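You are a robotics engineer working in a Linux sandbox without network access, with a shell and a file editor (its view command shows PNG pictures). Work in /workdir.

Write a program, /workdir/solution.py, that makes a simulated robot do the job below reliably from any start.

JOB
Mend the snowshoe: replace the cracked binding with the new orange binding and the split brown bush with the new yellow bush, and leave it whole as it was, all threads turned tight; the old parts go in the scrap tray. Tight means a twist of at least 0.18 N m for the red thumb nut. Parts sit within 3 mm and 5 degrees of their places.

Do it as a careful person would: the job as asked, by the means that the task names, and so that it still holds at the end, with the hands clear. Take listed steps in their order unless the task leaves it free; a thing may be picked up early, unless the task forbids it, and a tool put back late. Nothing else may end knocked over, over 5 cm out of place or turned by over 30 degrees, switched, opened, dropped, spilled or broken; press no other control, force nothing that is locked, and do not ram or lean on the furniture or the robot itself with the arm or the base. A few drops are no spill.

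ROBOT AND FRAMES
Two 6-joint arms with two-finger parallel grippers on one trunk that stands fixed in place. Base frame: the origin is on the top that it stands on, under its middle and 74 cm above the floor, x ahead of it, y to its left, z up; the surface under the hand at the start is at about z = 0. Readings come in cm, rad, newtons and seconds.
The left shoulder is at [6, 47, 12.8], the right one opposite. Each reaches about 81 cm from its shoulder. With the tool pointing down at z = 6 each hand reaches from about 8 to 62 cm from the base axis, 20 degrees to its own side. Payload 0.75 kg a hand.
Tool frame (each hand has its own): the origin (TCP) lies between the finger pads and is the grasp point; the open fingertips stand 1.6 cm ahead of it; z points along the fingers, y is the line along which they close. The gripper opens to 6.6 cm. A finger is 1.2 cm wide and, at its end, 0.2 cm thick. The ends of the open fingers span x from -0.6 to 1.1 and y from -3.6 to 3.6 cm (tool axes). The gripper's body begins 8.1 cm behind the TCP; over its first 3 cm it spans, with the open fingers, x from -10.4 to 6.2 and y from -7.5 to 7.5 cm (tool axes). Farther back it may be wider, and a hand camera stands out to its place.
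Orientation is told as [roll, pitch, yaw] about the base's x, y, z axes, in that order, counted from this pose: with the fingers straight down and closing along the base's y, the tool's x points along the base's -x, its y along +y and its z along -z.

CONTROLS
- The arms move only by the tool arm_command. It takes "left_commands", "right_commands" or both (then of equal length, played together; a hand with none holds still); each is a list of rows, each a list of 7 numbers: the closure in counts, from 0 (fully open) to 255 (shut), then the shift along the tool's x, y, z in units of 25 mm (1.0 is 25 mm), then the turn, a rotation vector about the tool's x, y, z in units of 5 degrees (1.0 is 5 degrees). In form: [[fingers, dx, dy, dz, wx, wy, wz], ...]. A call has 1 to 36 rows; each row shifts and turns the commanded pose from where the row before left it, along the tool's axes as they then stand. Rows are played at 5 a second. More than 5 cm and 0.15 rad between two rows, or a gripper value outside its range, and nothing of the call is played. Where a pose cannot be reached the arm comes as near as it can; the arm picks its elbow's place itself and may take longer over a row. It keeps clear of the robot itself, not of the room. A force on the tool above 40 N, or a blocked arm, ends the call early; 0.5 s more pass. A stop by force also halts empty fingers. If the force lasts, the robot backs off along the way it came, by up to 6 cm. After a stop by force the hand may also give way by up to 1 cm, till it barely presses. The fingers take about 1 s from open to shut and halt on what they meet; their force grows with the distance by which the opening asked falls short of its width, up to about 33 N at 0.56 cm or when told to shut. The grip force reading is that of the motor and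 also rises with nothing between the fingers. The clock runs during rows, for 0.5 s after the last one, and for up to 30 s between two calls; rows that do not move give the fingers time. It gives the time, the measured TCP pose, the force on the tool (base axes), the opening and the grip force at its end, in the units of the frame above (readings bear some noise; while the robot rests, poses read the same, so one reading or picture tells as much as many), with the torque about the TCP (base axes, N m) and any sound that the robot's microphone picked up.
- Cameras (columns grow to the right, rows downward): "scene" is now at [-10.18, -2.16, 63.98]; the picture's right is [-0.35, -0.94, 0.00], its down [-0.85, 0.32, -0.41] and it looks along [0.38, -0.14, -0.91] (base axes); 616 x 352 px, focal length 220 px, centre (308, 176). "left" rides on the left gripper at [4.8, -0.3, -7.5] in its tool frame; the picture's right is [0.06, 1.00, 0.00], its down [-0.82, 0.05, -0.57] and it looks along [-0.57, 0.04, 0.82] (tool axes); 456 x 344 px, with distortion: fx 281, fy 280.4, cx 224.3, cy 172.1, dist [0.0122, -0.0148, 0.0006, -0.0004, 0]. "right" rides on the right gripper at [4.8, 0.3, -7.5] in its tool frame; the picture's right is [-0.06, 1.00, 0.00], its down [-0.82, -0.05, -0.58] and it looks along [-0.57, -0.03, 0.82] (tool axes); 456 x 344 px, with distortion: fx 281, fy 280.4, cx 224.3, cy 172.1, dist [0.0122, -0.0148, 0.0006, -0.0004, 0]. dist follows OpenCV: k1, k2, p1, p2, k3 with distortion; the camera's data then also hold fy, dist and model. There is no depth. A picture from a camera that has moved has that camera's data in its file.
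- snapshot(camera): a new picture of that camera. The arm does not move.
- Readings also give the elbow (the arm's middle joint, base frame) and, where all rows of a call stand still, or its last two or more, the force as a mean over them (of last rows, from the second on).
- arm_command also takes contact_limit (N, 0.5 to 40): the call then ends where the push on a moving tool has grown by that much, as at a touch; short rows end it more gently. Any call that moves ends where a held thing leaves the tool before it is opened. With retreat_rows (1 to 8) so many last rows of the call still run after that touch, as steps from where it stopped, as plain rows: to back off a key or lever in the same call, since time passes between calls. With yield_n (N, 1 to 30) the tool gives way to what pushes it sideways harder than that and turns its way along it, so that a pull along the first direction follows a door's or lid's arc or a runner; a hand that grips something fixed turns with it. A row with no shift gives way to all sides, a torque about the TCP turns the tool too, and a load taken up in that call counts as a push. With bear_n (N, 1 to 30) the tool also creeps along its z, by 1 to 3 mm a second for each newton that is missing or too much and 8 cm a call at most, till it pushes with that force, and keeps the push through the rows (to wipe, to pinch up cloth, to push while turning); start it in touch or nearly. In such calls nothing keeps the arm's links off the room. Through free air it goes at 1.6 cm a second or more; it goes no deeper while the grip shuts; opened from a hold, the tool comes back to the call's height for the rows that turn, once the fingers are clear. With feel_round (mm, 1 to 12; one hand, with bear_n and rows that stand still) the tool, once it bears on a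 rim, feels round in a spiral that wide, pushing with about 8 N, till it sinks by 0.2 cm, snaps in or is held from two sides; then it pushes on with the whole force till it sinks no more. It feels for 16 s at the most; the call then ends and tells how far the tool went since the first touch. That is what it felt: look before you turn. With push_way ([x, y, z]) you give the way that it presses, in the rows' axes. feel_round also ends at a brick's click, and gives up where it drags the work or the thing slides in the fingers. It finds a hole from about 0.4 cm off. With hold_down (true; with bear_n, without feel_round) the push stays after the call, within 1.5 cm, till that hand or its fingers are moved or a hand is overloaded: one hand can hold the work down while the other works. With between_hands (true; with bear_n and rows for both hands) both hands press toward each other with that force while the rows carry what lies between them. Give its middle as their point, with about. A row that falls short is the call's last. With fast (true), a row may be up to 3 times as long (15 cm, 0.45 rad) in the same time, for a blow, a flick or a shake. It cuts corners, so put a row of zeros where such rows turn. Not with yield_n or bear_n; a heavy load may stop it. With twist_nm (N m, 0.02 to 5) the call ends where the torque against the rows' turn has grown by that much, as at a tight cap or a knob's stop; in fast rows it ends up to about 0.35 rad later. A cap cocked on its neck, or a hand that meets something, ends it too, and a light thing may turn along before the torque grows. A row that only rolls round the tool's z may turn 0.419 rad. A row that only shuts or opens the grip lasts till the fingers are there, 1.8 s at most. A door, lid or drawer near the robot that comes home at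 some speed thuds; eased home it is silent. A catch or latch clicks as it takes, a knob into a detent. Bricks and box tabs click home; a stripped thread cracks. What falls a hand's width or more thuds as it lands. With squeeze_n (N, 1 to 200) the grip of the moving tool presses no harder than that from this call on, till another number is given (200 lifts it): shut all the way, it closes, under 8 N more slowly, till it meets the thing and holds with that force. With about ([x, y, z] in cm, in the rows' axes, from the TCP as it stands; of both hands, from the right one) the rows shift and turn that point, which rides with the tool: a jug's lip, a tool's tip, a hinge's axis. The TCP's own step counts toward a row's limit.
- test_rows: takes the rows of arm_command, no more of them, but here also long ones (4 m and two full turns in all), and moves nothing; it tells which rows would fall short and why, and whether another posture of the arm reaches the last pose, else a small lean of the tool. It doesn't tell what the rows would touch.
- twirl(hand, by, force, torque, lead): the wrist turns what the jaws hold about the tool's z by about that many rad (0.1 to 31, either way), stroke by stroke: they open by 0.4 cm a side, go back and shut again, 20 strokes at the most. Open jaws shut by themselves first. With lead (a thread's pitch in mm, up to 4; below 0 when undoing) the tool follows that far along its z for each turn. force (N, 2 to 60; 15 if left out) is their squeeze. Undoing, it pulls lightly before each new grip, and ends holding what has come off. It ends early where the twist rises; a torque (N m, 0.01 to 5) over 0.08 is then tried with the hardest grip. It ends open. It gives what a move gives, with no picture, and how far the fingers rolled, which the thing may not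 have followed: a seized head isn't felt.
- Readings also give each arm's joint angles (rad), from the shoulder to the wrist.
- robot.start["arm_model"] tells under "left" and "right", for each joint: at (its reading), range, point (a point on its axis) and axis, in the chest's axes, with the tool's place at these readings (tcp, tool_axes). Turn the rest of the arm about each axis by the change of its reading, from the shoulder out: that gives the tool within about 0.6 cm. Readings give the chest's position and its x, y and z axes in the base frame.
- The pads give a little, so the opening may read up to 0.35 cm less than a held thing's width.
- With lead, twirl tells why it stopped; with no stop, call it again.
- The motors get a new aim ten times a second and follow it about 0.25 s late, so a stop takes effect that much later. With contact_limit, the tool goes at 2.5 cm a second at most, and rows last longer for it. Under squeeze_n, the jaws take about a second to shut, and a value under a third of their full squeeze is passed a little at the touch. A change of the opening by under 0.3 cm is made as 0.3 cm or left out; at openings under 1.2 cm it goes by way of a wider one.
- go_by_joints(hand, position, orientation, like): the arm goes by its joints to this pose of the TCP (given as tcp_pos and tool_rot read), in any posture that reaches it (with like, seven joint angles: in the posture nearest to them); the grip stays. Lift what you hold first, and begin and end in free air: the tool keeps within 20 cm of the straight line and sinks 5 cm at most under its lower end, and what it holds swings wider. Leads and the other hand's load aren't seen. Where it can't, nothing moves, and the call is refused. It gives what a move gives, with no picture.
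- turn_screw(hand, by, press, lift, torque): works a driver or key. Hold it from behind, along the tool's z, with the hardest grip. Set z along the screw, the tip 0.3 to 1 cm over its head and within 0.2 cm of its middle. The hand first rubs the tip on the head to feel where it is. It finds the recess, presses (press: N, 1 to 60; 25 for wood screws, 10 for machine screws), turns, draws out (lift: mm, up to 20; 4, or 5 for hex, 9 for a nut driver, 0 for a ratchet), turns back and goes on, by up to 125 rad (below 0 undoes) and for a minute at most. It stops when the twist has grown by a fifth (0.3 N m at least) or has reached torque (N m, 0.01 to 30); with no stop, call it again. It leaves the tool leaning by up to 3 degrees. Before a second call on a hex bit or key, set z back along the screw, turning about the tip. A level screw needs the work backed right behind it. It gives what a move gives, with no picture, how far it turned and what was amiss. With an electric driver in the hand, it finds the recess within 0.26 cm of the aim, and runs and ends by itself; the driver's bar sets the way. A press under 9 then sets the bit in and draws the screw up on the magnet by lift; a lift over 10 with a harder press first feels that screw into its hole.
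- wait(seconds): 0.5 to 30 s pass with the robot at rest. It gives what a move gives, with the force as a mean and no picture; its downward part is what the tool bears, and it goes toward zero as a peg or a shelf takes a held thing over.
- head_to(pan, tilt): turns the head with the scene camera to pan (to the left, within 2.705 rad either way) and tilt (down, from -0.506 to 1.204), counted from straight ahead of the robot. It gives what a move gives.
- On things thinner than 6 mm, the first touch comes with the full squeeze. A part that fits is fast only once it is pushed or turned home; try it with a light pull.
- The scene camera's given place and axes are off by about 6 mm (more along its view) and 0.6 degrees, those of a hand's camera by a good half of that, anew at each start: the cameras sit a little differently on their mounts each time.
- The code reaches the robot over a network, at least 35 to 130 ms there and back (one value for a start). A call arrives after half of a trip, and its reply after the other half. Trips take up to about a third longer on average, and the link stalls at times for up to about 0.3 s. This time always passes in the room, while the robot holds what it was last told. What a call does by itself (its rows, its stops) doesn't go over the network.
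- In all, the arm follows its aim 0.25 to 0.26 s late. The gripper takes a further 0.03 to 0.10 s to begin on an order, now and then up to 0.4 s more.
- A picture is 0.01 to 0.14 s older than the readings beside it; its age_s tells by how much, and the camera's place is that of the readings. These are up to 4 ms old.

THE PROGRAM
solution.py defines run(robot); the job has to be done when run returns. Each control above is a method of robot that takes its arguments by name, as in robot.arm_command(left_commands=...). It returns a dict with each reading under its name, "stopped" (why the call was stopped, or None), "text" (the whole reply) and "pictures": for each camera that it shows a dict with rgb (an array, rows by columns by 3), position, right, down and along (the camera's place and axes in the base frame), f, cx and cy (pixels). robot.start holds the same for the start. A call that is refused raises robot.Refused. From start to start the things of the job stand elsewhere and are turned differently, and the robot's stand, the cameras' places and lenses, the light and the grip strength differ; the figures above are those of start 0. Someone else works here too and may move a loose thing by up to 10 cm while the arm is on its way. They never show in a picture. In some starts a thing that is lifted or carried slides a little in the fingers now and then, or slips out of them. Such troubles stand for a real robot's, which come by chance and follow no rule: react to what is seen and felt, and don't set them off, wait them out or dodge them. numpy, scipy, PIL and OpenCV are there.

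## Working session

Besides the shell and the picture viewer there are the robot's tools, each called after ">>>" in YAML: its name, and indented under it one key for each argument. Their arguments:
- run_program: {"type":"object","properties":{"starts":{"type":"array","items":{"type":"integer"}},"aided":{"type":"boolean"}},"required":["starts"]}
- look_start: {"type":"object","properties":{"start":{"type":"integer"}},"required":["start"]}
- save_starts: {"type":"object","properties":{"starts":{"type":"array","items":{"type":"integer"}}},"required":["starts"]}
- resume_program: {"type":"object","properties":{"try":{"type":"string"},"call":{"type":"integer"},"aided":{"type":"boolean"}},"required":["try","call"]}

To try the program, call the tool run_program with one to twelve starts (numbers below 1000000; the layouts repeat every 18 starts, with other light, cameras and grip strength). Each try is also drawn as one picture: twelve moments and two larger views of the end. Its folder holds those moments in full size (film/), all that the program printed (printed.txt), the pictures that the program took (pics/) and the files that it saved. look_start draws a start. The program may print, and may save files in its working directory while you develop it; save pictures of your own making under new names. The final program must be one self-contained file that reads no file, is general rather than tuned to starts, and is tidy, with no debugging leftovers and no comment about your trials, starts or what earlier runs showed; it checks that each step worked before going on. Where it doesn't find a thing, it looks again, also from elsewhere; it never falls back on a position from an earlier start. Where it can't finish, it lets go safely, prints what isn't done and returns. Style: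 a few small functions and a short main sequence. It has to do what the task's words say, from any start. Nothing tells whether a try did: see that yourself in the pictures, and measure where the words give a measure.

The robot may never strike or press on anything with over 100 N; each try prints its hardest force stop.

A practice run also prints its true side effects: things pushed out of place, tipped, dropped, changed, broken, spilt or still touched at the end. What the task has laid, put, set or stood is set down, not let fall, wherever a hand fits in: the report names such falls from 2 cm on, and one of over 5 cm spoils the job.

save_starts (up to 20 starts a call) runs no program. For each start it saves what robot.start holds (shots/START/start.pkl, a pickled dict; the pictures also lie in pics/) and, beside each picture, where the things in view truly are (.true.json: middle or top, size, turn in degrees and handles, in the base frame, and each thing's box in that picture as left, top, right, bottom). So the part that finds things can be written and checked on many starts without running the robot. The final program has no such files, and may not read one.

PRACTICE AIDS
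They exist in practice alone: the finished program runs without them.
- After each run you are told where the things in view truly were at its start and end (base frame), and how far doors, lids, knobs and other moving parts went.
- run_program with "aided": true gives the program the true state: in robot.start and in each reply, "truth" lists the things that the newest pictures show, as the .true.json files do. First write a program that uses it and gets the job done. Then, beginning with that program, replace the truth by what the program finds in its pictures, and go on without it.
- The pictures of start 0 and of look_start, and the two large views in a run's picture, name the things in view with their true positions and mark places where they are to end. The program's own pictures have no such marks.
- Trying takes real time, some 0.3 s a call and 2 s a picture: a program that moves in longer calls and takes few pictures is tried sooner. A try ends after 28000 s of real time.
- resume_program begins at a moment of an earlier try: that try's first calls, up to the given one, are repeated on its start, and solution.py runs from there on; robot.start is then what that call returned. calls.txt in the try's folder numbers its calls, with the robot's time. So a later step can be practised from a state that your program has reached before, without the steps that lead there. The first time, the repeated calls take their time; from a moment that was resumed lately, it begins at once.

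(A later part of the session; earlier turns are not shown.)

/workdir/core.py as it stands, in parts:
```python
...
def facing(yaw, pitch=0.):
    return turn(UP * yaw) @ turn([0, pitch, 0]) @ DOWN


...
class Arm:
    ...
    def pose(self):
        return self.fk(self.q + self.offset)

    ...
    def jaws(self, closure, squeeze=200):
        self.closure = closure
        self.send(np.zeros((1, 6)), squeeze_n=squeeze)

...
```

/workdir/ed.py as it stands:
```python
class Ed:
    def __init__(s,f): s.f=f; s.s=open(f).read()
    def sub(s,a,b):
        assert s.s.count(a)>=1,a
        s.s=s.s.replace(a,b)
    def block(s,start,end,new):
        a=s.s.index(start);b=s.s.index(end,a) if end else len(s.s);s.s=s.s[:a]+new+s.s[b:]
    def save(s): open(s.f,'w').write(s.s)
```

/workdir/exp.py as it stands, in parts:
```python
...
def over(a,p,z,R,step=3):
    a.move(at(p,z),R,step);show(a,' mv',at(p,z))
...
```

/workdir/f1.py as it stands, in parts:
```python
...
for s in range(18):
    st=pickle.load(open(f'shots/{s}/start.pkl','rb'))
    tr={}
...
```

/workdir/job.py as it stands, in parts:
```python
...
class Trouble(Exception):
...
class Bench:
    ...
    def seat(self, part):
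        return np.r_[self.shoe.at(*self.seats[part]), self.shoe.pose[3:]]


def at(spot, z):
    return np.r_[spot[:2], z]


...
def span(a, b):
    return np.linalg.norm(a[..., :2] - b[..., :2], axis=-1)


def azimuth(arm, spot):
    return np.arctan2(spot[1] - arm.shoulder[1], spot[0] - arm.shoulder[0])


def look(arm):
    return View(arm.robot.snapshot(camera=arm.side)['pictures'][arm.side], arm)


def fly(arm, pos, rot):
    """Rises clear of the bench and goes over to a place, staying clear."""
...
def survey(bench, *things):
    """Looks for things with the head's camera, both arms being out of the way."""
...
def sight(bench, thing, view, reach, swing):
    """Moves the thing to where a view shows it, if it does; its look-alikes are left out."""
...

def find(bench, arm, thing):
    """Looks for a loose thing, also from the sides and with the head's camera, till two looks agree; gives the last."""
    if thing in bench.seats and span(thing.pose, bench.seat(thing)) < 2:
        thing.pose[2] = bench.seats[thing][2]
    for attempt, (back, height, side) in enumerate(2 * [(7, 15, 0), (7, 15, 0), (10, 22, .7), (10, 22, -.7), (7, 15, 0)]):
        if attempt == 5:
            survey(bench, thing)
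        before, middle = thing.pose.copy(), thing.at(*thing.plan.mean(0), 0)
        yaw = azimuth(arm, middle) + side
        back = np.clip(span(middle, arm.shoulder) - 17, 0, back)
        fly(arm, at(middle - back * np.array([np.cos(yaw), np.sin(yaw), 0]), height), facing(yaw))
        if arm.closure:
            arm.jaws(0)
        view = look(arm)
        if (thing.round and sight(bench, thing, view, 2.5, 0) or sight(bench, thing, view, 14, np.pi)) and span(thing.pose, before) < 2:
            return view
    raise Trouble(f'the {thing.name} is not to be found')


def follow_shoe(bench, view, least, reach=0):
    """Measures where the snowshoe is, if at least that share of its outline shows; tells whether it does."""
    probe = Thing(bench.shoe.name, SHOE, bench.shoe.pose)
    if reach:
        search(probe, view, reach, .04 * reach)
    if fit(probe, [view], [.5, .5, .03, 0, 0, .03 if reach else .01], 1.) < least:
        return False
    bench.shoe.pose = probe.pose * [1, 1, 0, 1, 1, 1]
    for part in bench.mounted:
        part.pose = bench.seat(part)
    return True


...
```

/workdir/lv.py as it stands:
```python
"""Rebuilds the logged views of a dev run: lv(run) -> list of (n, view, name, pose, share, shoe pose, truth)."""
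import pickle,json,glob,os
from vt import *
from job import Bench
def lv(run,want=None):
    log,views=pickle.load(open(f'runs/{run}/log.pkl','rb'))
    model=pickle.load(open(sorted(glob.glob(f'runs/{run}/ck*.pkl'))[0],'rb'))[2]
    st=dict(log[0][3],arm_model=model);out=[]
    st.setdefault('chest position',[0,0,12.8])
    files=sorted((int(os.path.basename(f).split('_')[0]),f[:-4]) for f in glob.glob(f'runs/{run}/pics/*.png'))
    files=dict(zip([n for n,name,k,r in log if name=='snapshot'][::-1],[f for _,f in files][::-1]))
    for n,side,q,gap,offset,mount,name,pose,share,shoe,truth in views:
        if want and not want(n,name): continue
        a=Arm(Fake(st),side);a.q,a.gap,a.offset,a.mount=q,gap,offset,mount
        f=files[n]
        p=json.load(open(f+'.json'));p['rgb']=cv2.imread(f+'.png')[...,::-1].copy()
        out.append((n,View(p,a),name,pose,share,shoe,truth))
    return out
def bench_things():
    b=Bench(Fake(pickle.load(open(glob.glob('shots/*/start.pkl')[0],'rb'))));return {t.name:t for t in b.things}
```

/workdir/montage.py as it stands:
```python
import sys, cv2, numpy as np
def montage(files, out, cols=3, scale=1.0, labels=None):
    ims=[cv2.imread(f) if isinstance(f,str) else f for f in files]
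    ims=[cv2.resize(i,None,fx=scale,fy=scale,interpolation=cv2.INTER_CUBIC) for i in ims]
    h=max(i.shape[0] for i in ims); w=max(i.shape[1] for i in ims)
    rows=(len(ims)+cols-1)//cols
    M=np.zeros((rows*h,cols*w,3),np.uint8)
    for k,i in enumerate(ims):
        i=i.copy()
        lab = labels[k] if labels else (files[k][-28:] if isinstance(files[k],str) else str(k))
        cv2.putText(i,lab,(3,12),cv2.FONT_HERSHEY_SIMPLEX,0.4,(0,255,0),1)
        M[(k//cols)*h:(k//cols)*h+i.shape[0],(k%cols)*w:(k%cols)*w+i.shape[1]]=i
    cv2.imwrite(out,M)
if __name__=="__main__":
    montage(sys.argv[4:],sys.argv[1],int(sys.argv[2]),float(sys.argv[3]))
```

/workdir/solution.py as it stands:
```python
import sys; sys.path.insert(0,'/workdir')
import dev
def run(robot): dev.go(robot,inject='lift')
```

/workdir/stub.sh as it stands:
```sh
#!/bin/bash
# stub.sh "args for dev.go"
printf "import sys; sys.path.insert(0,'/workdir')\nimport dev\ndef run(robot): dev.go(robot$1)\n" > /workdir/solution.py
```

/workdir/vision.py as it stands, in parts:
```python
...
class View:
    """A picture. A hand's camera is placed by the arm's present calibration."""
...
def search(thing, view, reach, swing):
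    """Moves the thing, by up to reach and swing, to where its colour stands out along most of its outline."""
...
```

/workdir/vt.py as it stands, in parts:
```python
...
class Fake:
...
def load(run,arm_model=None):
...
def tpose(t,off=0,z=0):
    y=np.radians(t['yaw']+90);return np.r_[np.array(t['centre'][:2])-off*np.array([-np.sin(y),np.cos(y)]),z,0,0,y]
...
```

View /workdir/tmp.png

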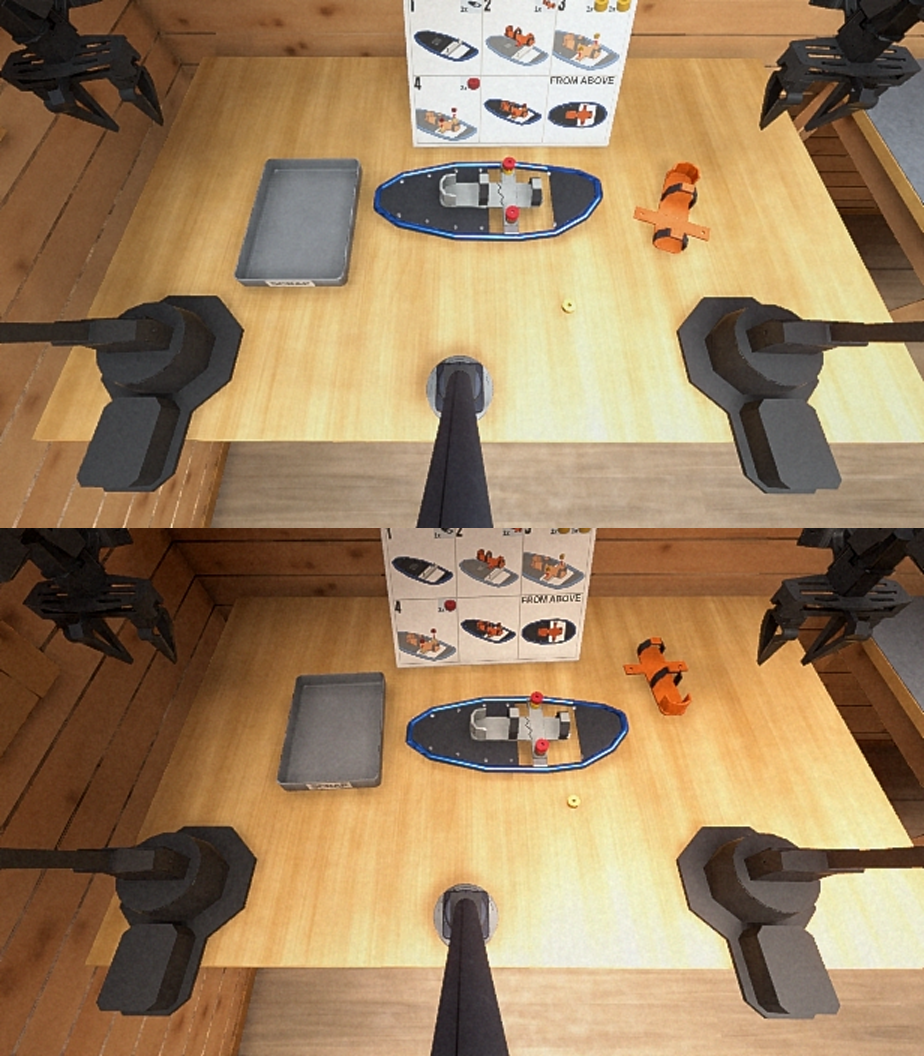

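```bash
cd /workdir && ls shots | sort -n | tr '\n' ' '; ls shots/0 shots/0/pics; cat shots/0/pics/000_scene.true.json | head -c 1500; cat vt.py | head -40
```

```text
0 1 2 3 4 5 6 7 8 9 10 11 12 13 14 15 16 17 shots/0:
pics
start.pkl

shots/0/pics:
000_left.json
000_left.png
000_left.true.json
000_right.json
000_right.png
000_right.true.json
000_scene.json
000_scene.png
000_scene.true.json
{"time_s": 0.0, "things": [{"name": "orange binding", "centre": [28.1, -45.4, 2.7], "size": [20.0, 14.2, 5.4], "yaw": -144.0, "tilt": 0, "foot_top_z": [0.0, 5.4], "handles": [[29.5, -44.4, 5.0]], "box": [356, 97, 414, 139]}, {"name": "yellow bush", "centre": [42.8, -9.5, 3.1], "size": [2.2, 2.2, 1.2], "yaw": -90.0, "tilt": 0, "foot_top_z": [2.5, 3.7]}, {"name": "new yellow bush", "centre": [20.3, -21.4, 0.6], "size": [2.2, 2.2, 1.2], "yaw": -33.0, "tilt": 0, "foot_top_z": [0.0, 1.2], "box": [326, 154, 333, 161]}, {"name": "red thumb nut", "centre": [42.8, -9.5, 4.4], "size": [2.6, 2.6, 1.5], "yaw": -90.0, "tilt": 0, "foot_top_z": [3.7, 5.2], "box": [268, 103, 276, 112]}, {"name": "red thumb nut", "centre": [31.2, -9.5, 4.4], "size": [2.6, 2.6, 1.5], "yaw": -90.0, "tilt": 0, "foot_top_z": [3.7, 5.2], "box": [278, 130, 287, 139]}, {"name": "cracked binding", "centre": [37.0, -6.0, 4.7], "size": [20.0, 14.2, 5.4], "yaw": -90.0, "tilt": 0, "foot_top_z": [2.0, 7.4], "handles": [[37.0, -4.3, 7.0]], "box": [235, 109, 298, 144]}, {"name": "split brown bush", "centre": [31.2, -9.5, 3.1], "size": [2.2, 2.2, 1.2], "yaw": -90.0, "tilt": 0, "foot_top_z": [2.5, 3.7]}, {"name": "scrap tray", "top": [46.1, 32.9, 0.4], "size": [18.4, 26.4], "yaw": -98.0}, {"name": "blue snowshoe", "centre": [37.0, -4.9, 2.5], "size": [45.4, 19.6, 5.9], "yaw": -90.0, "tilt": 0, "foot_top_z": [-0.4, 5.5], "box": [198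, 99, 329, 164]}, {"name": "scrap tray", "centre": [46.1, 32.9, 1.8], "size": [19.0, 27.0, 3.5],import pickle,glob,time
from vision import *
from devtools import things
from montage import montage
class Fake:
    def __init__(s,st):s.start=st
def load(run,arm_model=None):
    log=pickle.load(open(f'runs/{run}/log.pkl','rb'));st=log[0][2]
    if arm_model:st=dict(arm_model,**st)
    A={h:Arm(Fake(st),h) for h in('left','right')};V=[];T={}
    for n,k,r in log:
        if n!='snapshot' and 'left_tcp_pos' in r:
            for a in A.values():a.read(r)
        now={}
        for t in things(r.get('truth',[])):
            if 'centre' in t:T.setdefault(t['name'],t);now.setdefault(t['name'],[]).append(t)
        if n=='snapshot':
            v=View(r['pictures'][k['camera']],A.get(k['camera']));v.truth=now;V.append(v)
    return A,V,T
def tpose(t,off=0,z=0):
    y=np.radians(t['yaw']+90);return np.r_[np.array(t['centre'][:2])-off*np.array([-np.sin(y),np.cos(y)]),z,0,0,y]
def draw(view,*ths,k=1,reach=2):
    im=cv2.resize(view.picture['rgb'][...,::-1],None,fx=k,fy=k,interpolation=cv2.INTER_CUBIC).copy()
    for t in ths:
        for u in view.project(np.concatenate([o[0] for o in t.outlines(view)]),t.pose):cv2.circle(im,tuple(np.int32((u+.5)*k)),0 if k<2 else 1,(255,0,255),-1)
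        f=edges(t,view,reach);m=misfit(view,f,t.pose)
        for u,e in zip(f[1],m):cv2.circle(im,tuple(np.int32((u+.5)*k)),1,(0,255,0) if abs(e)<1 else (255,255,0),-1)
    return cv2.rotate(im,cv2.ROTATE_180) if view.arm else im
R17=[f'017_start{s}' for s in(2,3,6,8,10,11,12,14,16)]
np.set_printoptions(precision=2,suppress=True,linewidth=220)
```

>>> save_starts:
  starts: [100,101,102,103,104,105,106,107,108,109,110,111,112,113,114,115,116,117,118,119]

```text
shots/100: start.pkl, pics/000_scene.true.json, pics/000_right.true.json, pics/000_left.true.json
shots/101: start.pkl, pics/000_scene.true.json, pics/000_right.true.json, pics/000_left.true.json
shots/102: start.pkl, pics/000_scene.true.json, pics/000_right.true.json, pics/000_left.true.json
shots/103: start.pkl, pics/000_scene.true.json, pics/000_right.true.json, pics/000_left.true.json
shots/104: start.pkl, pics/000_scene.true.json, pics/000_right.true.json, pics/000_left.true.json
shots/105: start.pkl, pics/000_scene.true.json, pics/000_right.true.json, pics/000_left.true.json
shots/106: start.pkl, pics/000_scene.true.json, pics/000_right.true.json, pics/000_left.true.json
shots/107: start.pkl, pics/000_scene.true.json, pics/000_right.true.json, pics/000_left.true.json
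shots/108: start.pkl, pics/000_scene.true.json, pics/000_right.true.json, pics/000_left.true.json
shots/109: start.pkl, pics/000_scene.true.json, pics/000_right.true.json, pics/000_left.true.json
shots/110: start.pkl, pics/000_scene.true.json, pics/000_right.true.json, pics/000_left.true.json
shots/111: start.pkl, pics/000_scene.true.json, pics/000_right.true.json, pics/000_left.true.json
shots/112: start.pkl, pics/000_scene.true.json, pics/000_right.true.json, pics/000_left.true.json
shots/113: start.pkl, pics/000_scene.true.json, pics/000_right.true.json, pics/000_left.true.json
shots/114: start.pkl, pics/000_scene.true.json, pics/000_right.true.json, pics/000_left.true.json
shots/115: start.pkl, pics/000_scene.true.json, pics/000_right.true.json, pics/000_left.true.json
shots/116: start.pkl, pics/000_scene.true.json, pics/000_right.true.json, pics/000_left.true.json
shots/117: start.pkl, pics/000_scene.true.json, pics/000_right.true.json, pics/000_left.true.json
shots/118: start.pkl, pics/000_scene.true.json, pics/000_right.true.json, pics/000_left.true.json
shots/119: start.pkl, pics/000_scene.true.json, pics/000_right.true.json, pics/000_left.true.json
```

>>> save_starts:
  starts: [120,121,122,123,124,125,126,127,128,129,130,131,132,133,134,135,136,137,138,139]

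```text
shots/120: start.pkl, pics/000_scene.true.json, pics/000_right.true.json, pics/000_left.true.json
shots/121: start.pkl, pics/000_scene.true.json, pics/000_right.true.json, pics/000_left.true.json
shots/122: start.pkl, pics/000_scene.true.json, pics/000_right.true.json, pics/000_left.true.json
shots/123: start.pkl, pics/000_scene.true.json, pics/000_right.true.json, pics/000_left.true.json
shots/124: start.pkl, pics/000_scene.true.json, pics/000_right.true.json, pics/000_left.true.json
shots/125: start.pkl, pics/000_scene.true.json, pics/000_right.true.json, pics/000_left.true.json
shots/126: start.pkl, pics/000_scene.true.json, pics/000_right.true.json, pics/000_left.true.json
shots/127: start.pkl, pics/000_scene.true.json, pics/000_right.true.json, pics/000_left.true.json
shots/128: start.pkl, pics/000_scene.true.json, pics/000_right.true.json, pics/000_left.true.json
shots/129: start.pkl, pics/000_scene.true.json, pics/000_right.true.json, pics/000_left.true.json
shots/130: start.pkl, pics/000_scene.true.json, pics/000_right.true.json, pics/000_left.true.json
shots/131: start.pkl, pics/000_scene.true.json, pics/000_right.true.json, pics/000_left.true.json
shots/132: start.pkl, pics/000_scene.true.json, pics/000_right.true.json, pics/000_left.true.json
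shots/133: start.pkl, pics/000_scene.true.json, pics/000_right.true.json, pics/000_left.true.json
shots/134: start.pkl, pics/000_scene.true.json, pics/000_right.true.json, pics/000_left.true.json
shots/135: start.pkl, pics/000_scene.true.json, pics/000_right.true.json, pics/000_left.true.json
shots/136: start.pkl, pics/000_scene.true.json, pics/000_right.true.json, pics/000_left.true.json
shots/137: start.pkl, pics/000_scene.true.json, pics/000_right.true.json, pics/000_left.true.json
shots/138: start.pkl, pics/000_scene.true.json, pics/000_right.true.json, pics/000_left.true.json
shots/139: start.pkl, pics/000_scene.true.json, pics/000_right.true.json, pics/000_left.true.json
```

>>> save_starts:
  starts: [140,141,142,143,144,145,146,147,148,149,150,151,152,153,154,155,156,157,158,159]

```text
shots/140: start.pkl, pics/000_scene.true.json, pics/000_right.true.json, pics/000_left.true.json
shots/141: start.pkl, pics/000_scene.true.json, pics/000_right.true.json, pics/000_left.true.json
shots/142: start.pkl, pics/000_scene.true.json, pics/000_right.true.json, pics/000_left.true.json
shots/143: start.pkl, pics/000_scene.true.json, pics/000_right.true.json, pics/000_left.true.json
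shots/144: start.pkl, pics/000_scene.true.json, pics/000_right.true.json, pics/000_left.true.json
shots/145: start.pkl, pics/000_scene.true.json, pics/000_right.true.json, pics/000_left.true.json
shots/146: start.pkl, pics/000_scene.true.json, pics/000_right.true.json, pics/000_left.true.json
shots/147: start.pkl, pics/000_scene.true.json, pics/000_right.true.json, pics/000_left.true.json
shots/148: start.pkl, pics/000_scene.true.json, pics/000_right.true.json, pics/000_left.true.json
shots/149: start.pkl, pics/000_scene.true.json, pics/000_right.true.json, pics/000_left.true.json
shots/150: start.pkl, pics/000_scene.true.json, pics/000_right.true.json, pics/000_left.true.json
shots/151: start.pkl, pics/000_scene.true.json, pics/000_right.true.json, pics/000_left.true.json
shots/152: start.pkl, pics/000_scene.true.json, pics/000_right.true.json, pics/000_left.true.json
shots/153: start.pkl, pics/000_scene.true.json, pics/000_right.true.json, pics/000_left.true.json
shots/154: start.pkl, pics/000_scene.true.json, pics/000_right.true.json, pics/000_left.true.json
shots/155: start.pkl, pics/000_scene.true.json, pics/000_right.true.json, pics/000_left.true.json
shots/156: start.pkl, pics/000_scene.true.json, pics/000_right.true.json, pics/000_left.true.json
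shots/157: start.pkl, pics/000_scene.true.json, pics/000_right.true.json, pics/000_left.true.json
shots/158: start.pkl, pics/000_scene.true.json, pics/000_right.true.json, pics/000_left.true.json
shots/159: start.pkl, pics/000_scene.true.json, pics/000_right.true.json, pics/000_left.true.json
```

```bash
cd /workdir && cat > st.py <<'E'
from lv import *
import sys
rows=[];crops=[]
for s in [*range(18),*range(100,160)]:
    st=pickle.load(open(f'shots/{s}/start.pkl','rb'));T={t['name']:t for t in json.load(open(f'shots/{s}/pics/000_scene.true.json'))['things'] if 'centre' in t}
    b=Bench(Fake(st));v=View(st['pictures']['scene']);o=[]
    for th,n,off,(x,y,r,sw) in((b.shoe,'blue snowshoe',4.6,(35,0,25,.5)),(b.tray,'scrap tray',0,(35,25,30,1.6)),(b.binding,'orange binding',3.5,(25,-25,35,np.pi)),(b.new_bush,'new yellow bush',0,(25,-25,35,0))):
        th.pose=np.array([x,y,0,0,0,0.]);sc=search(th,v,r,sw)
        if n not in T or 'box' not in T[n]: o.append(f'{n[:4]} hidden {sc:.2f}');continue
        e=span(th.pose,tpose(T[n],off)) if 0 else np.linalg.norm((th.pose-tpose(T[n],off))[:2])
        o.append(f'{n[:4]} {sc:.2f} {e:4.1f}'+('*' if e>2.5 else ' '))
        if n.startswith('new'):
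            l,t,r_,b_=T[n]['box'];cx,cy=(l+r_)//2,(t+b_)//2
            c=cv2.resize(st['pictures']['scene']['rgb'][cy-14:cy+14,cx-14:cx+14,::-1],(112,112),interpolation=cv2.INTER_CUBIC);cv2.putText(c,f'{s} {sc:.2f}'+('*' if e>2.5 else ''),(2,12),0,.42,(255,0,0),1);crops.append(c)
    if '*' in ''.join(o) or min(float(x.split()[-2 if 'hidden' not in x else -1]) for x in o)<.65: print(s,' | '.join(o))
while len(crops)%11: crops.append(crops[0]*0)
cv2.imwrite('tmp.png',np.vstack([np.hstack(crops[i:i+11]) for i in range(0,len(crops),11)]))
E
time python3 st.py
```

```text
0 blue 0.95  1.3  | scra 1.00  3.0* | oran 0.90  0.5  | new  1.00  0.4 
3 blue 0.87  1.6  | scra 0.61  3.2* | oran 0.91  1.1  | new  0.98  1.4 
5 blue 0.95  2.6* | scra 1.00  3.5* | oran 0.85  1.7  | new  1.00  2.5*
15 blue 0.90  0.9  | scra 1.00  1.1  | oran 0.92  1.1  | new  0.38 38.2*
17 blue 0.85  1.4  | scra 0.64  1.9  | oran 0.94  1.5  | new  1.00  1.1 
111 blue 0.97  1.3  | scra 0.95  2.7* | oran 0.90  1.1  | new  1.00  1.4 
114 blue 0.98  2.1  | scra 0.94  1.4  | oran 0.88  2.7* | new  1.00  1.8 
115 blue 0.67  0.6  | scra 0.73  1.8  | oran 0.87  0.6  | new  0.38 22.5*
121 blue 0.82  0.7  | scra 0.69  0.2  | oran 0.92  1.2  | new  0.41 20.3*
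131 blue 0.75  1.2  | scra 0.77  1.1  | oran 0.88  1.2  | new  0.49  1.0 
134 blue 0.72  1.3  | scra 0.99  0.9  | oran 0.97  2.7* | new  1.00  1.6 
137 blue 0.85  2.2  | scra 0.88  1.7  | oran 0.91  2.6* | new  1.00  1.8 
138 blue 0.70  0.5  | scra 0.69 24.0* | oran 0.86  0.9  | new  1.00  0.0 
139 blue 0.84  1.3  | scra 0.68 22.9* | oran 0.90  1.5  | new  1.00  0.7 
real	0m46.208s
user	0m42.618s
sys	0m2.935s
```

View /workdir/tmp.png

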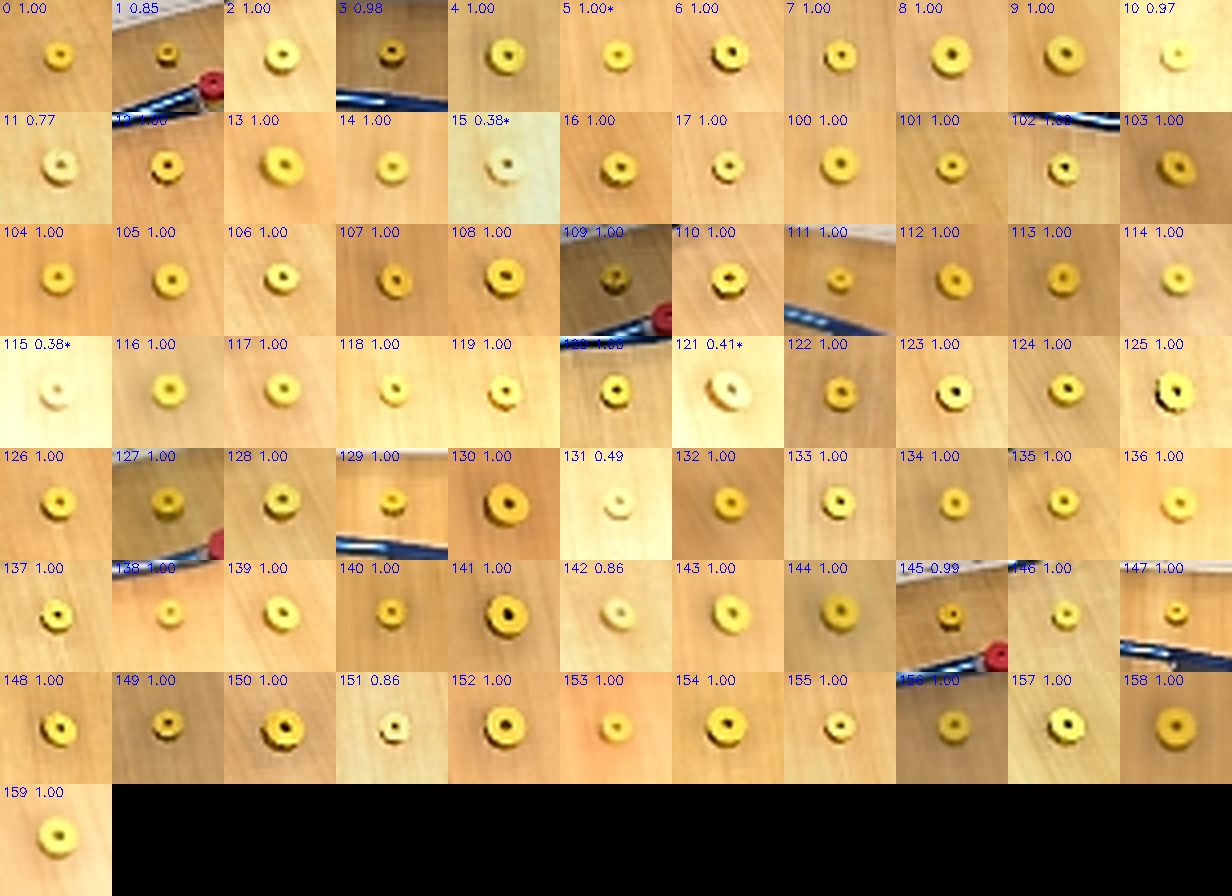

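```bash
cd /workdir && python3 -c "
import cv2,numpy as np
rows=[]
for s in (115,121,131,138,139):
    ims=[cv2.imread(f'shots/{s}/pics/000_{c}.png') for c in('scene','right','left')]
    rows.append(np.hstack([i[:344] for i in ims]))
cv2.imwrite('tmp.png',cv2.resize(np.vstack(rows),None,fx=.85,fy=.85,interpolation=cv2.INTER_AREA))"
```

```text
(no output)
```

View /workdir/tmp.png

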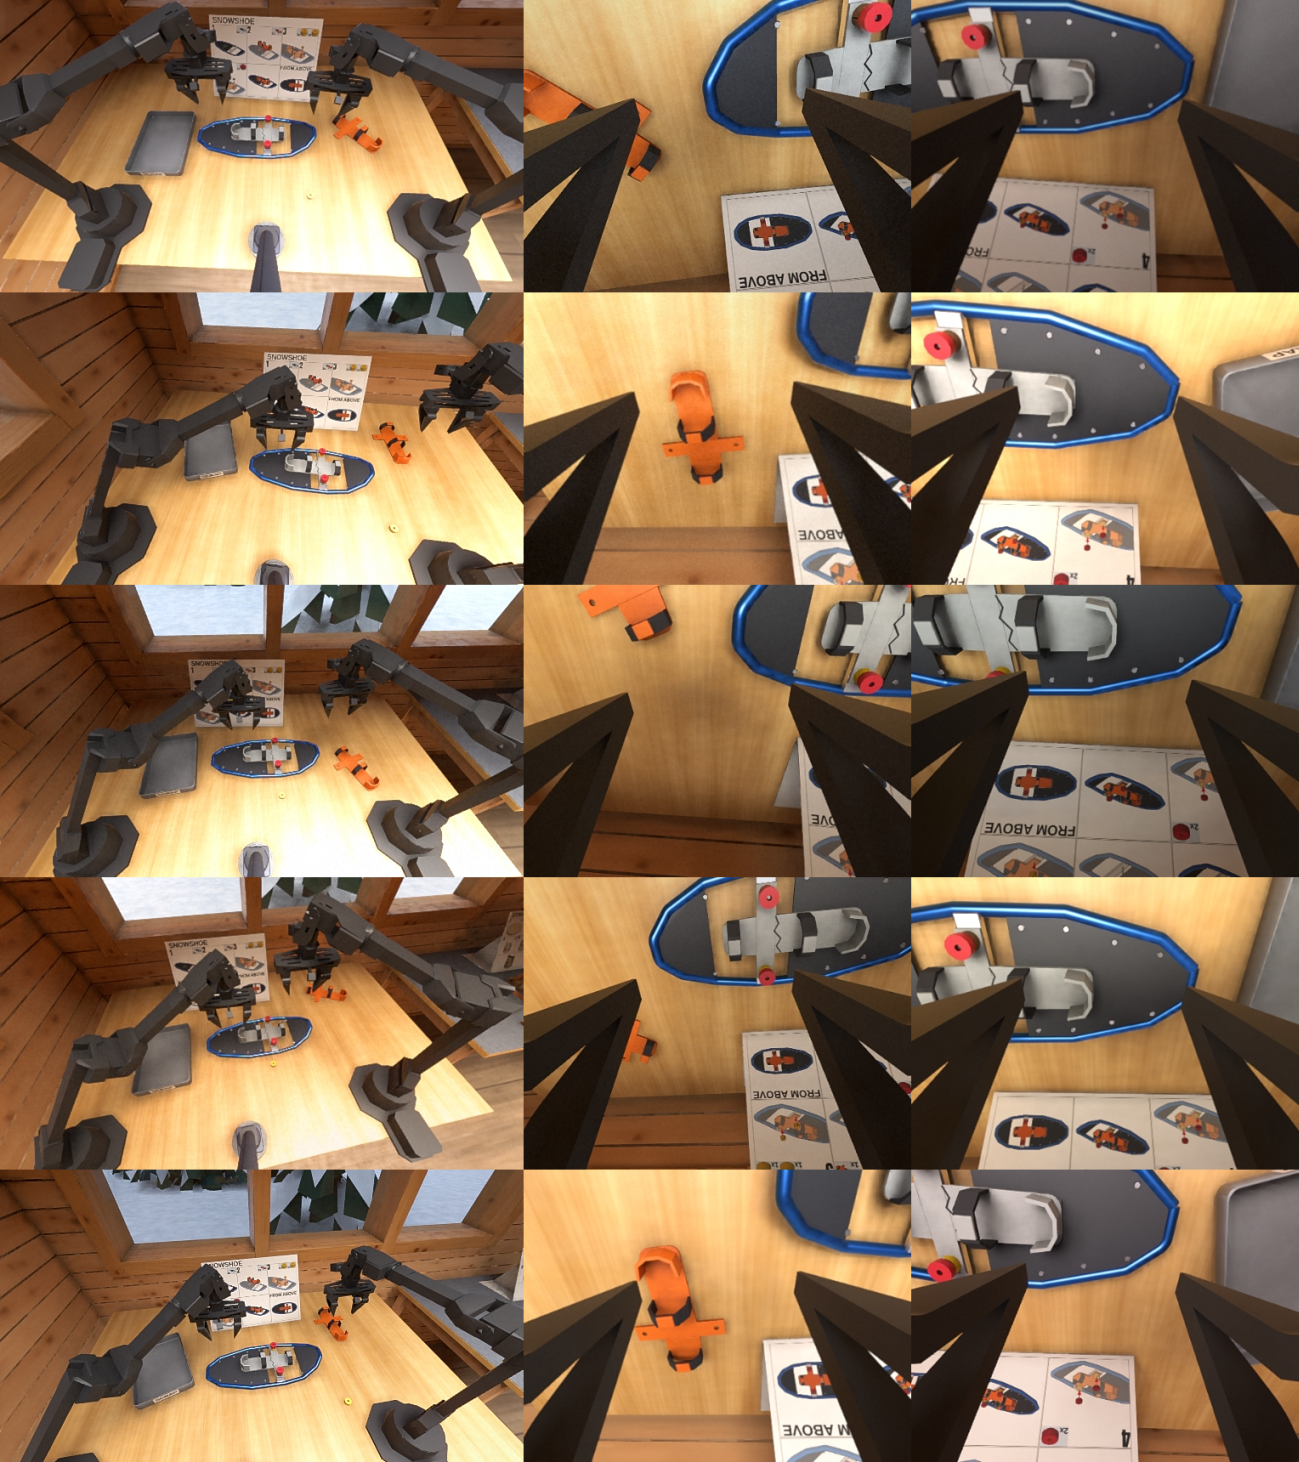

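```bash
cd /workdir && cat > expo.py <<'E'
import cv2,numpy as np,glob
R=[]
for d in glob.glob('shots/*'):
    s=int(d[6:]);row=[s]
    for c in('right','left'):
        im=cv2.imread(f'{d}/pics/000_{c}.png')[...,::-1].astype(np.float32);bl=cv2.GaussianBlur(im,(0,0),2)
        r,g,b=np.moveaxis(bl,-1,0);wood=(r-b>.2*r)&(g>.62*r)&(r>70)
        if wood.sum()<500: row+=[np.nan]*5;continue
        w=bl[wood];gy=im.mean(2)
        noise=np.median(abs(gy-cv2.GaussianBlur(gy,(0,0),1.5))[wood])
        grad=np.hypot(*np.gradient(cv2.GaussianBlur(gy,(0,0),.6)));g2=np.hypot(*np.gradient(cv2.GaussianBlur(gy,(0,0),2.5)));m=g2>np.percentile(g2,98)
        row+=[np.percentile(w[:,1],90),np.median(w[:,1]/w[:,0]),np.median(w[:,2]/w[:,0]),noise,np.percentile(grad[m],90)/np.percentile(g2[m],90)]
    R.append(row)
R=np.array(R)
for k,side in enumerate(('right','left')):
    for j,n in enumerate(('green90','g/r','b/r','noise','sharp')):
        v=R[:,1+5*k+j];o=np.argsort(v);o=o[~np.isnan(v[o])]
        print(side,n,'low',' '.join(f'{int(R[i,0])}:{v[i]:.3g}' for i in o[:4]),'| med %.3g |'%np.nanmedian(v),'high',' '.join(f'{int(R[i,0])}:{v[i]:.3g}' for i in o[-5:]))
E
python3 expo.py
```

```text
right green90 low 112:121 136:123 113:137 130:139 | med 167 | high 139:208 142:212 137:214 121:225 11:254
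right g/r low 4:0.701 148:0.703 104:0.708 6:0.72 | med 0.748 | high 103:0.785 142:0.785 151:0.786 124:0.788 11:0.834
right b/r low 104:0.394 111:0.402 148:0.406 126:0.412 | med 0.449 | high 103:0.502 124:0.503 110:0.504 150:0.519 11:0.524
right noise low 147:0.635 107:0.703 144:0.723 135:0.733 | med 1.07 | high 8:1.69 1:1.7 132:1.73 136:1.79 5:2.12
right sharp low 7:1.98 148:2 128:2 2:2 | med 2.4 | high 103:2.78 109:2.82 138:2.86 119:3.08 115:3.13
left green90 low 149:105 113:113 105:117 3:125 | med 154 | high 102:193 111:213 11:215 138:217 121:247
left g/r low 127:0.657 6:0.678 125:0.679 132:0.679 | med 0.746 | high 119:0.796 5:0.801 117:0.813 156:0.819 137:0.826
left b/r low 127:0.357 132:0.387 16:0.392 135:0.396 | med 0.451 | high 11:0.518 10:0.52 137:0.546 156:0.553 117:0.56
left noise low 146:0.62 124:0.646 16:0.652 134:0.69 | med 1.12 | high 104:1.89 140:1.91 5:1.92 159:1.99 14:2.01
left sharp low 8:1.92 149:1.95 118:1.96 123:1.98 | med 2.48 | high 103:2.82 143:2.84 145:2.89 156:2.94 122:2.96
```

```bash
cd /workdir && cp job.py job_v3.py && cp vision.py vision_v3.py && cp core.py core_v3.py && python3 - <<'E'
from ed import Ed
e=Ed('job.py')
e.block('def find(bench, arm, thing):','def follow_shoe','''def peer(bench, arm, thing, back, height, side=0.):
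    """Looks for a loose thing round its supposed place, from one viewpoint; gives the view if it shows there."""
    middle = thing.at(*thing.plan.mean(0), 0)
    yaw = azimuth(arm, middle) + side
    back = np.clip(span(middle, arm.shoulder) - 17, 0, back)
    fly(arm, at(middle - back * np.array([np.cos(yaw), np.sin(yaw), 0]), height), facing(yaw))
    if arm.closure:
        arm.jaws(0)
    view = look(arm)
    if thing.round and sight(bench, thing, view, 2.5, 0) or sight(bench, thing, view, 14, np.pi):
        return view


def sweep(bench, arm, thing):
    """Looks over all the table in a hand's reach, till the thing shows."""
    for radius, yaw in itertools.product((30, 50), np.array([1.2, .75, .3]) * -np.sign(arm.shoulder[1])):
        thing.pose[:3] = at(arm.shoulder + radius * np.array([np.cos(yaw), np.sin(yaw), 0]), 0)
        if peer(bench, arm, thing, 14, 22):
            return


def find(bench, arm, thing):
    """Looks for a loose thing till two looks agree: where it was, with the head's camera, all over. Gives the last view."""
    if thing in bench.seats and span(thing.pose, bench.seat(thing)) < 2:
        thing.pose[2] = bench.seats[thing][2]
    for guess in (lambda: None, lambda: survey(bench, thing), lambda: sweep(bench, arm, thing)):
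        guess()
        for viewpoint in ((7, 15), (7, 15), (10, 22, .7), (10, 22, -.7), (7, 15)):
            before = thing.pose.copy()
            view = peer(bench, arm, thing, *viewpoint)
            if view and span(thing.pose, before) < 2:
                return view
    raise Trouble(f'the {thing.name} is not to be found')


''')
e.sub('from vision import *\n','import itertools\nfrom vision import *\n')
e.save()
E
python3 -c "import job"; ./stub.sh ",inject='lift'"
```

```text
(no output)
```

>>> run_program:
  starts: [115,121,131,112,136,137]
  aided: true

```text
start 115: the program ran to its end; ended at 785 s after 415 calls; force stops 1, the hardest at 40 N; side effects: snowshoe was pushed out of place; picture: runs/028_start115/film.png
truly, at the start (base frame, cm): orange binding middle [40.0, -33.0, 2.7], turned 41.0 degrees; new yellow bush middle [14.4, -13.7, 0.6], turned -123.0 degrees; red thumb nut middle [42.8, 0.5, 4.4], turned -90.0 degrees; red thumb nut middle [31.2, 0.5, 4.4], turned -90.0 degrees; cracked binding middle [37.0, 4.0, 4.7], turned -90.0 degrees; split brown bush middle [31.2, 0.5, 3.1], turned -90.0 degrees; scrap tray top [33.2, 39.0, 0.4], turned -89.0 degrees; blue snowshoe middle [37.0, 5.1, 2.5], turned -90.0 degrees; scrap tray middle [33.2, 39.0, 1.8], turned -89.0 degrees; snowshoe leaflet middle [66.9, 2.9, 13.3], turned -94.0 degrees
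truly, at the end (base frame, cm): 
Trying again: the nut slipped out.
Trying again: the nut slipped out.
Trying again: the jaws did not shut on the nut.
Trying again: the sound bush slipped out.
Trying again: the split bush slipped out.
Trying again: the cracked binding slipped out.
FAILED 410 780.8 Refused('row 3 steps farther than a row can; nothing moved') 0@0 1@47 2@262 3@353 4@407
While clearing the hands: row 1 steps farther than a row can; nothing moved.

start 121: the program ran to its end; ended at 893 s after 495 calls; force stops 1, the hardest at 40 N; side effects: none; picture: runs/028_start121/film.png
truly, at the start (base frame, cm): orange binding middle [54.0, -44.9, 2.7], turned 4.0 degrees; new yellow bush middle [18.3, -35.0, 0.6], turned 121.0 degrees; red thumb nut middle [42.8, -14.5, 4.4], turned -90.0 degrees; red thumb nut middle [31.2, -14.5, 4.4], turned -90.0 degrees; cracked binding middle [37.0, -11.0, 4.7], turned -90.0 degrees; split brown bush middle [31.2, -14.5, 3.1], turned -90.0 degrees; scrap tray top [42.2, 29.0, 0.4], turned -71.0 degrees; blue snowshoe middle [37.0, -9.9, 2.5], turned -90.0 degrees; scrap tray middle [42.2, 29.0, 1.8], turned -71.0 degrees; snowshoe leaflet middle [68.7, -10.3, 13.3], turned -88.0 degrees
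truly, at the end (base frame, cm): orange binding middle [37.1, -11.8, 4.7], turned -90.0 degrees; yellow bush middle [24.6, -30.2, 0.6], turned 89.0 degrees; new yellow bush middle [18.0, -35.3, 0.6], turned 120.0 degrees; red thumb nut middle [22.3, -18.1, 0.8], turned -159.0 degrees; red thumb nut middle [22.0, -24.3, 0.8], turned 33.0 degrees; cracked binding middle [42.7, 29.1, 3.1], turned -162.0 degrees; split brown bush middle [49.3, 25.0, 1.0], turned -156.0 degrees; scrap tray top [42.3, 29.0, 0.4], turned -71.0 degrees; scrap tray middle [42.3, 29.0, 1.8], turned -71.0 degrees; blue snowshoe middle [37.0, -10.7, 2.5], turned -91.0 degrees
Trying again: the nut slipped out.
Trying again: the nut slipped out.
Trying again: the sound bush slipped out.
Trying again: the split bush slipped out.
Trying again: the cracked binding slipped out.
Trying again: the orange binding slipped out.
Trying again: the new bush slipped out.
Trying again: the jaws did not shut on the new bush.
Trying again: the jaws did not shut on the new bush.
FAILED 489 879.5 Missed('the jaws did not shut on the new bush') 0@0 1@65 2@239 3@326 4@379 5@426

start 131: the program ran to its end; ended at 1425 s after 793 calls; force stops 0; side effects: none; picture: runs/028_start131/film.png
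truly, at the start (base frame, cm): orange binding middle [30.1, -40.8, 2.7], turned 22.0 degrees; yellow bush middle [42.8, -9.5, 3.1], turned -90.0 degrees; new yellow bush middle [20.1, -9.9, 0.6], turned -170.0 degrees; red thumb nut middle [42.8, -9.5, 4.4], turned -90.0 degrees; red thumb nut middle [31.2, -9.5, 4.4], turned -90.0 degrees; cracked binding middle [37.0, -6.0, 4.7], turned -90.0 degrees; split brown bush middle [31.2, -9.5, 3.1], turned -90.0 degrees; scrap tray top [36.1, 32.3, 0.4], turned -82.0 degrees; blue snowshoe middle [37.0, -4.9, 2.5], turned -90.0 degrees; snowshoe leaflet middle [65.7, 5.8, 13.3], turned -93.0 degrees; scrap tray middle [36.1, 32.3, 1.8], turned -82.0 degrees
truly, at the end (base frame, cm): orange binding middle [37.8, -7.0, 4.7], turned -88.0 degrees; red thumb nut middle [43.7, -10.2, 4.4], turned 179.0 degrees; red thumb nut middle [32.1, -10.6, 4.4], turned 48.0 degrees; cracked binding middle [36.3, 32.4, 3.1], turned -172.0 degrees; split brown bush middle [42.2, 27.1, 1.0], turned 179.0 degrees; scrap tray top [36.1, 32.3, 0.4], turned -82.0 degrees; scrap tray middle [36.1, 32.3, 1.8], turned -82.0 degrees
Trying again: the nut slipped out.
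Trying again: the nut slipped out.
Trying again: the sound bush slipped out.
Trying again: the split bush slipped out.
Trying again: the cracked binding slipped out.
Trying again: the orange binding slipped out.
Trying again: the orange binding slipped out.
Trying again: the new bush slipped out.
Trying again: the sound bush slipped out.
Trying again: the nut slipped out.
Trying again: the nut is not under the hand.
Trying again: the nut slipped out.
done 789 1416.7 0@0 1@67 2@257 3@345 4@398 5@462 6@547 7@783

start 112: the program ran to its end; ended at 717 s after 373 calls; force stops 6, the hardest at 40 N; side effects: snowshoe was pushed out of place; picture: runs/028_start112/film.png
truly, at the start (base frame, cm): orange binding middle [37.4, -38.3, 2.7], turned -79.0 degrees; yellow bush middle [37.8, -4.5, 3.1], turned -90.0 degrees; new yellow bush middle [15.1, -24.5, 0.6], turned 57.0 degrees; red thumb nut middle [37.8, -4.5, 4.4], turned -90.0 degrees; red thumb nut middle [26.2, -4.5, 4.4], turned -90.0 degrees; cracked binding middle [32.0, -1.0, 4.7], turned -90.0 degrees; scrap tray top [32.6, 40.2, 0.4], turned -104.0 degrees; blue snowshoe middle [32.0, 0.1, 2.5], turned -90.0 degrees; snowshoe leaflet middle [57.6, 4.2, 13.3], turned -90.0 degrees; scrap tray middle [32.6, 40.2, 1.8], turned -104.0 degrees
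truly, at the end (base frame, cm): orange binding middle [37.4, -38.3, 2.7], turned -79.0 degrees; yellow bush middle [10.7, -11.9, 0.6], turned -81.0 degrees; new yellow bush middle [15.1, -24.5, 0.6], turned 57.0 degrees; red thumb nut middle [11.9, -18.5, 0.8], turned 37.0 degrees; red thumb nut middle [16.9, -14.3, 0.8], turned 35.0 degrees; cracked binding middle [28.1, 43.4, 5.5], turned -21.0 degrees; scrap tray top [33.4, 48.6, 0.4], turned -111.0 degrees; scrap tray middle [33.4, 48.6, 1.8], turned -111.0 degrees; blue snowshoe middle [35.0, 21.7, 2.5], turned -54.0 degrees
Trying again: the nut slipped out.
Trying again: the nut slipped out.
Trying again: the sound bush slipped out.
Trying again: the split bush slipped out.
Trying again: the cracked binding slipped out.
Trying again: the jaws did not shut on the cracked binding.
Trying again: the jaws did not shut on the cracked binding.
FAILED 368 703.7 Trouble('the snowshoe is not to be found') 0@0 1@39 2@212 3@284 4@353

start 136: the program ran to its end; ended at 1445 s after 778 calls; force stops 0; side effects: none; picture: runs/028_start136/film.png
truly, at the start (base frame, cm): orange binding middle [23.2, -31.9, 2.7], turned -169.0 degrees; yellow bush middle [42.8, 0.5, 3.1], turned -90.0 degrees; new yellow bush middle [16.4, -11.8, 0.6], turned -88.0 degrees; red thumb nut middle [42.8, 0.5, 4.4], turned -90.0 degrees; red thumb nut middle [31.2, 0.5, 4.4], turned -90.0 degrees; cracked binding middle [37.0, 4.0, 4.7], turned -90.0 degrees; split brown bush middle [31.2, 0.5, 3.1], turned -90.0 degrees; scrap tray top [35.6, 43.1, 0.4], turned -94.0 degrees; blue snowshoe middle [37.0, 5.1, 2.5], turned -90.0 degrees; snowshoe leaflet middle [65.7, 0.4, 13.3], turned -100.0 degrees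; scrap tray middle [35.6, 43.1, 1.8], turned -94.0 degrees
truly, at the end (base frame, cm): orange binding middle [38.1, 3.8, 4.7], turned -89.0 degrees; yellow bush middle [43.9, 0.3, 3.1], turned 96.0 degrees; new yellow bush middle [32.2, 0.1, 3.1], turned -96.0 degrees; red thumb nut middle [43.9, 0.4, 4.4], turned -172.0 degrees; red thumb nut middle [32.3, 0.1, 4.4], turned -11.0 degrees; cracked binding middle [35.9, 43.4, 3.1], turned 176.0 degrees; split brown bush middle [40.9, 37.1, 1.0], turned 174.0 degrees; scrap tray top [35.7, 43.1, 0.4], turned -94.0 degrees; scrap tray middle [35.7, 43.1, 1.8], turned -94.0 degrees
Trying again: the nut slipped out.
Trying again: the nut slipped out.
Trying again: the sound bush slipped out.
Trying again: the split bush slipped out.
Trying again: the cracked binding slipped out.
Trying again: the orange binding slipped out.
Trying again: the new bush slipped out.
Trying again: the sound bush slipped out.
Trying again: the nut slipped out.
Trying again: the nut slipped out.
done 774 1440.0 0@0 1@39 2@242 3@331 4@385 5@434 6@521 7@748

start 137: the program ran to its end; ended at 1362 s after 760 calls; force stops 0; side effects: none; picture: runs/028_start137/film.png
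truly, at the start (base frame, cm): orange binding middle [52.1, -43.8, 2.7], turned 5.0 degrees; yellow bush middle [42.8, -14.5, 3.1], turned -90.0 degrees; new yellow bush middle [21.3, -20.2, 0.6], turned 171.0 degrees; red thumb nut middle [42.8, -14.5, 4.4], turned -90.0 degrees; red thumb nut middle [31.2, -14.5, 4.4], turned -90.0 degrees; cracked binding middle [37.0, -11.0, 4.7], turned -90.0 degrees; split brown bush middle [31.2, -14.5, 3.1], turned -90.0 degrees; scrap tray top [37.4, 26.4, 0.4], turned -87.0 degrees; blue snowshoe middle [37.0, -9.9, 2.5], turned -90.0 degrees; scrap tray middle [37.4, 26.4, 1.8], turned -87.0 degrees; snowshoe leaflet middle [66.3, -4.8, 13.3], turned -87.0 degrees
truly, at the end (base frame, cm): orange binding middle [37.5, -11.6, 4.7], turned -90.0 degrees; red thumb nut middle [43.4, -15.0, 4.4], turned -177.0 degrees; red thumb nut middle [31.8, -15.2, 4.4], turned -27.0 degrees; cracked binding middle [37.5, 26.4, 3.1], turned -177.0 degrees; split brown bush middle [43.3, 20.6, 1.0], turned -175.0 degrees; scrap tray top [37.4, 26.4, 0.4], turned -87.0 degrees; scrap tray middle [37.4, 26.4, 1.8], turned -87.0 degrees; blue snowshoe middle [37.6, -10.5, 2.5], turned -89.0 degrees
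Trying again: the nut slipped out.
Trying again: the nut slipped out.
Trying again: the sound bush slipped out.
Trying again: the split bush slipped out.
Trying again: the cracked binding slipped out.
Trying again: the orange binding slipped out.
Trying again: the new bush slipped out.
Trying again: the sound bush slipped out.
Trying again: the nut slipped out.
Trying again: the nut is not in its place.
Trying again: the nut slipped out.
done 756 1354.2 0@0 1@43 2@222 3@314 4@369 5@417 6@504 7@750
```

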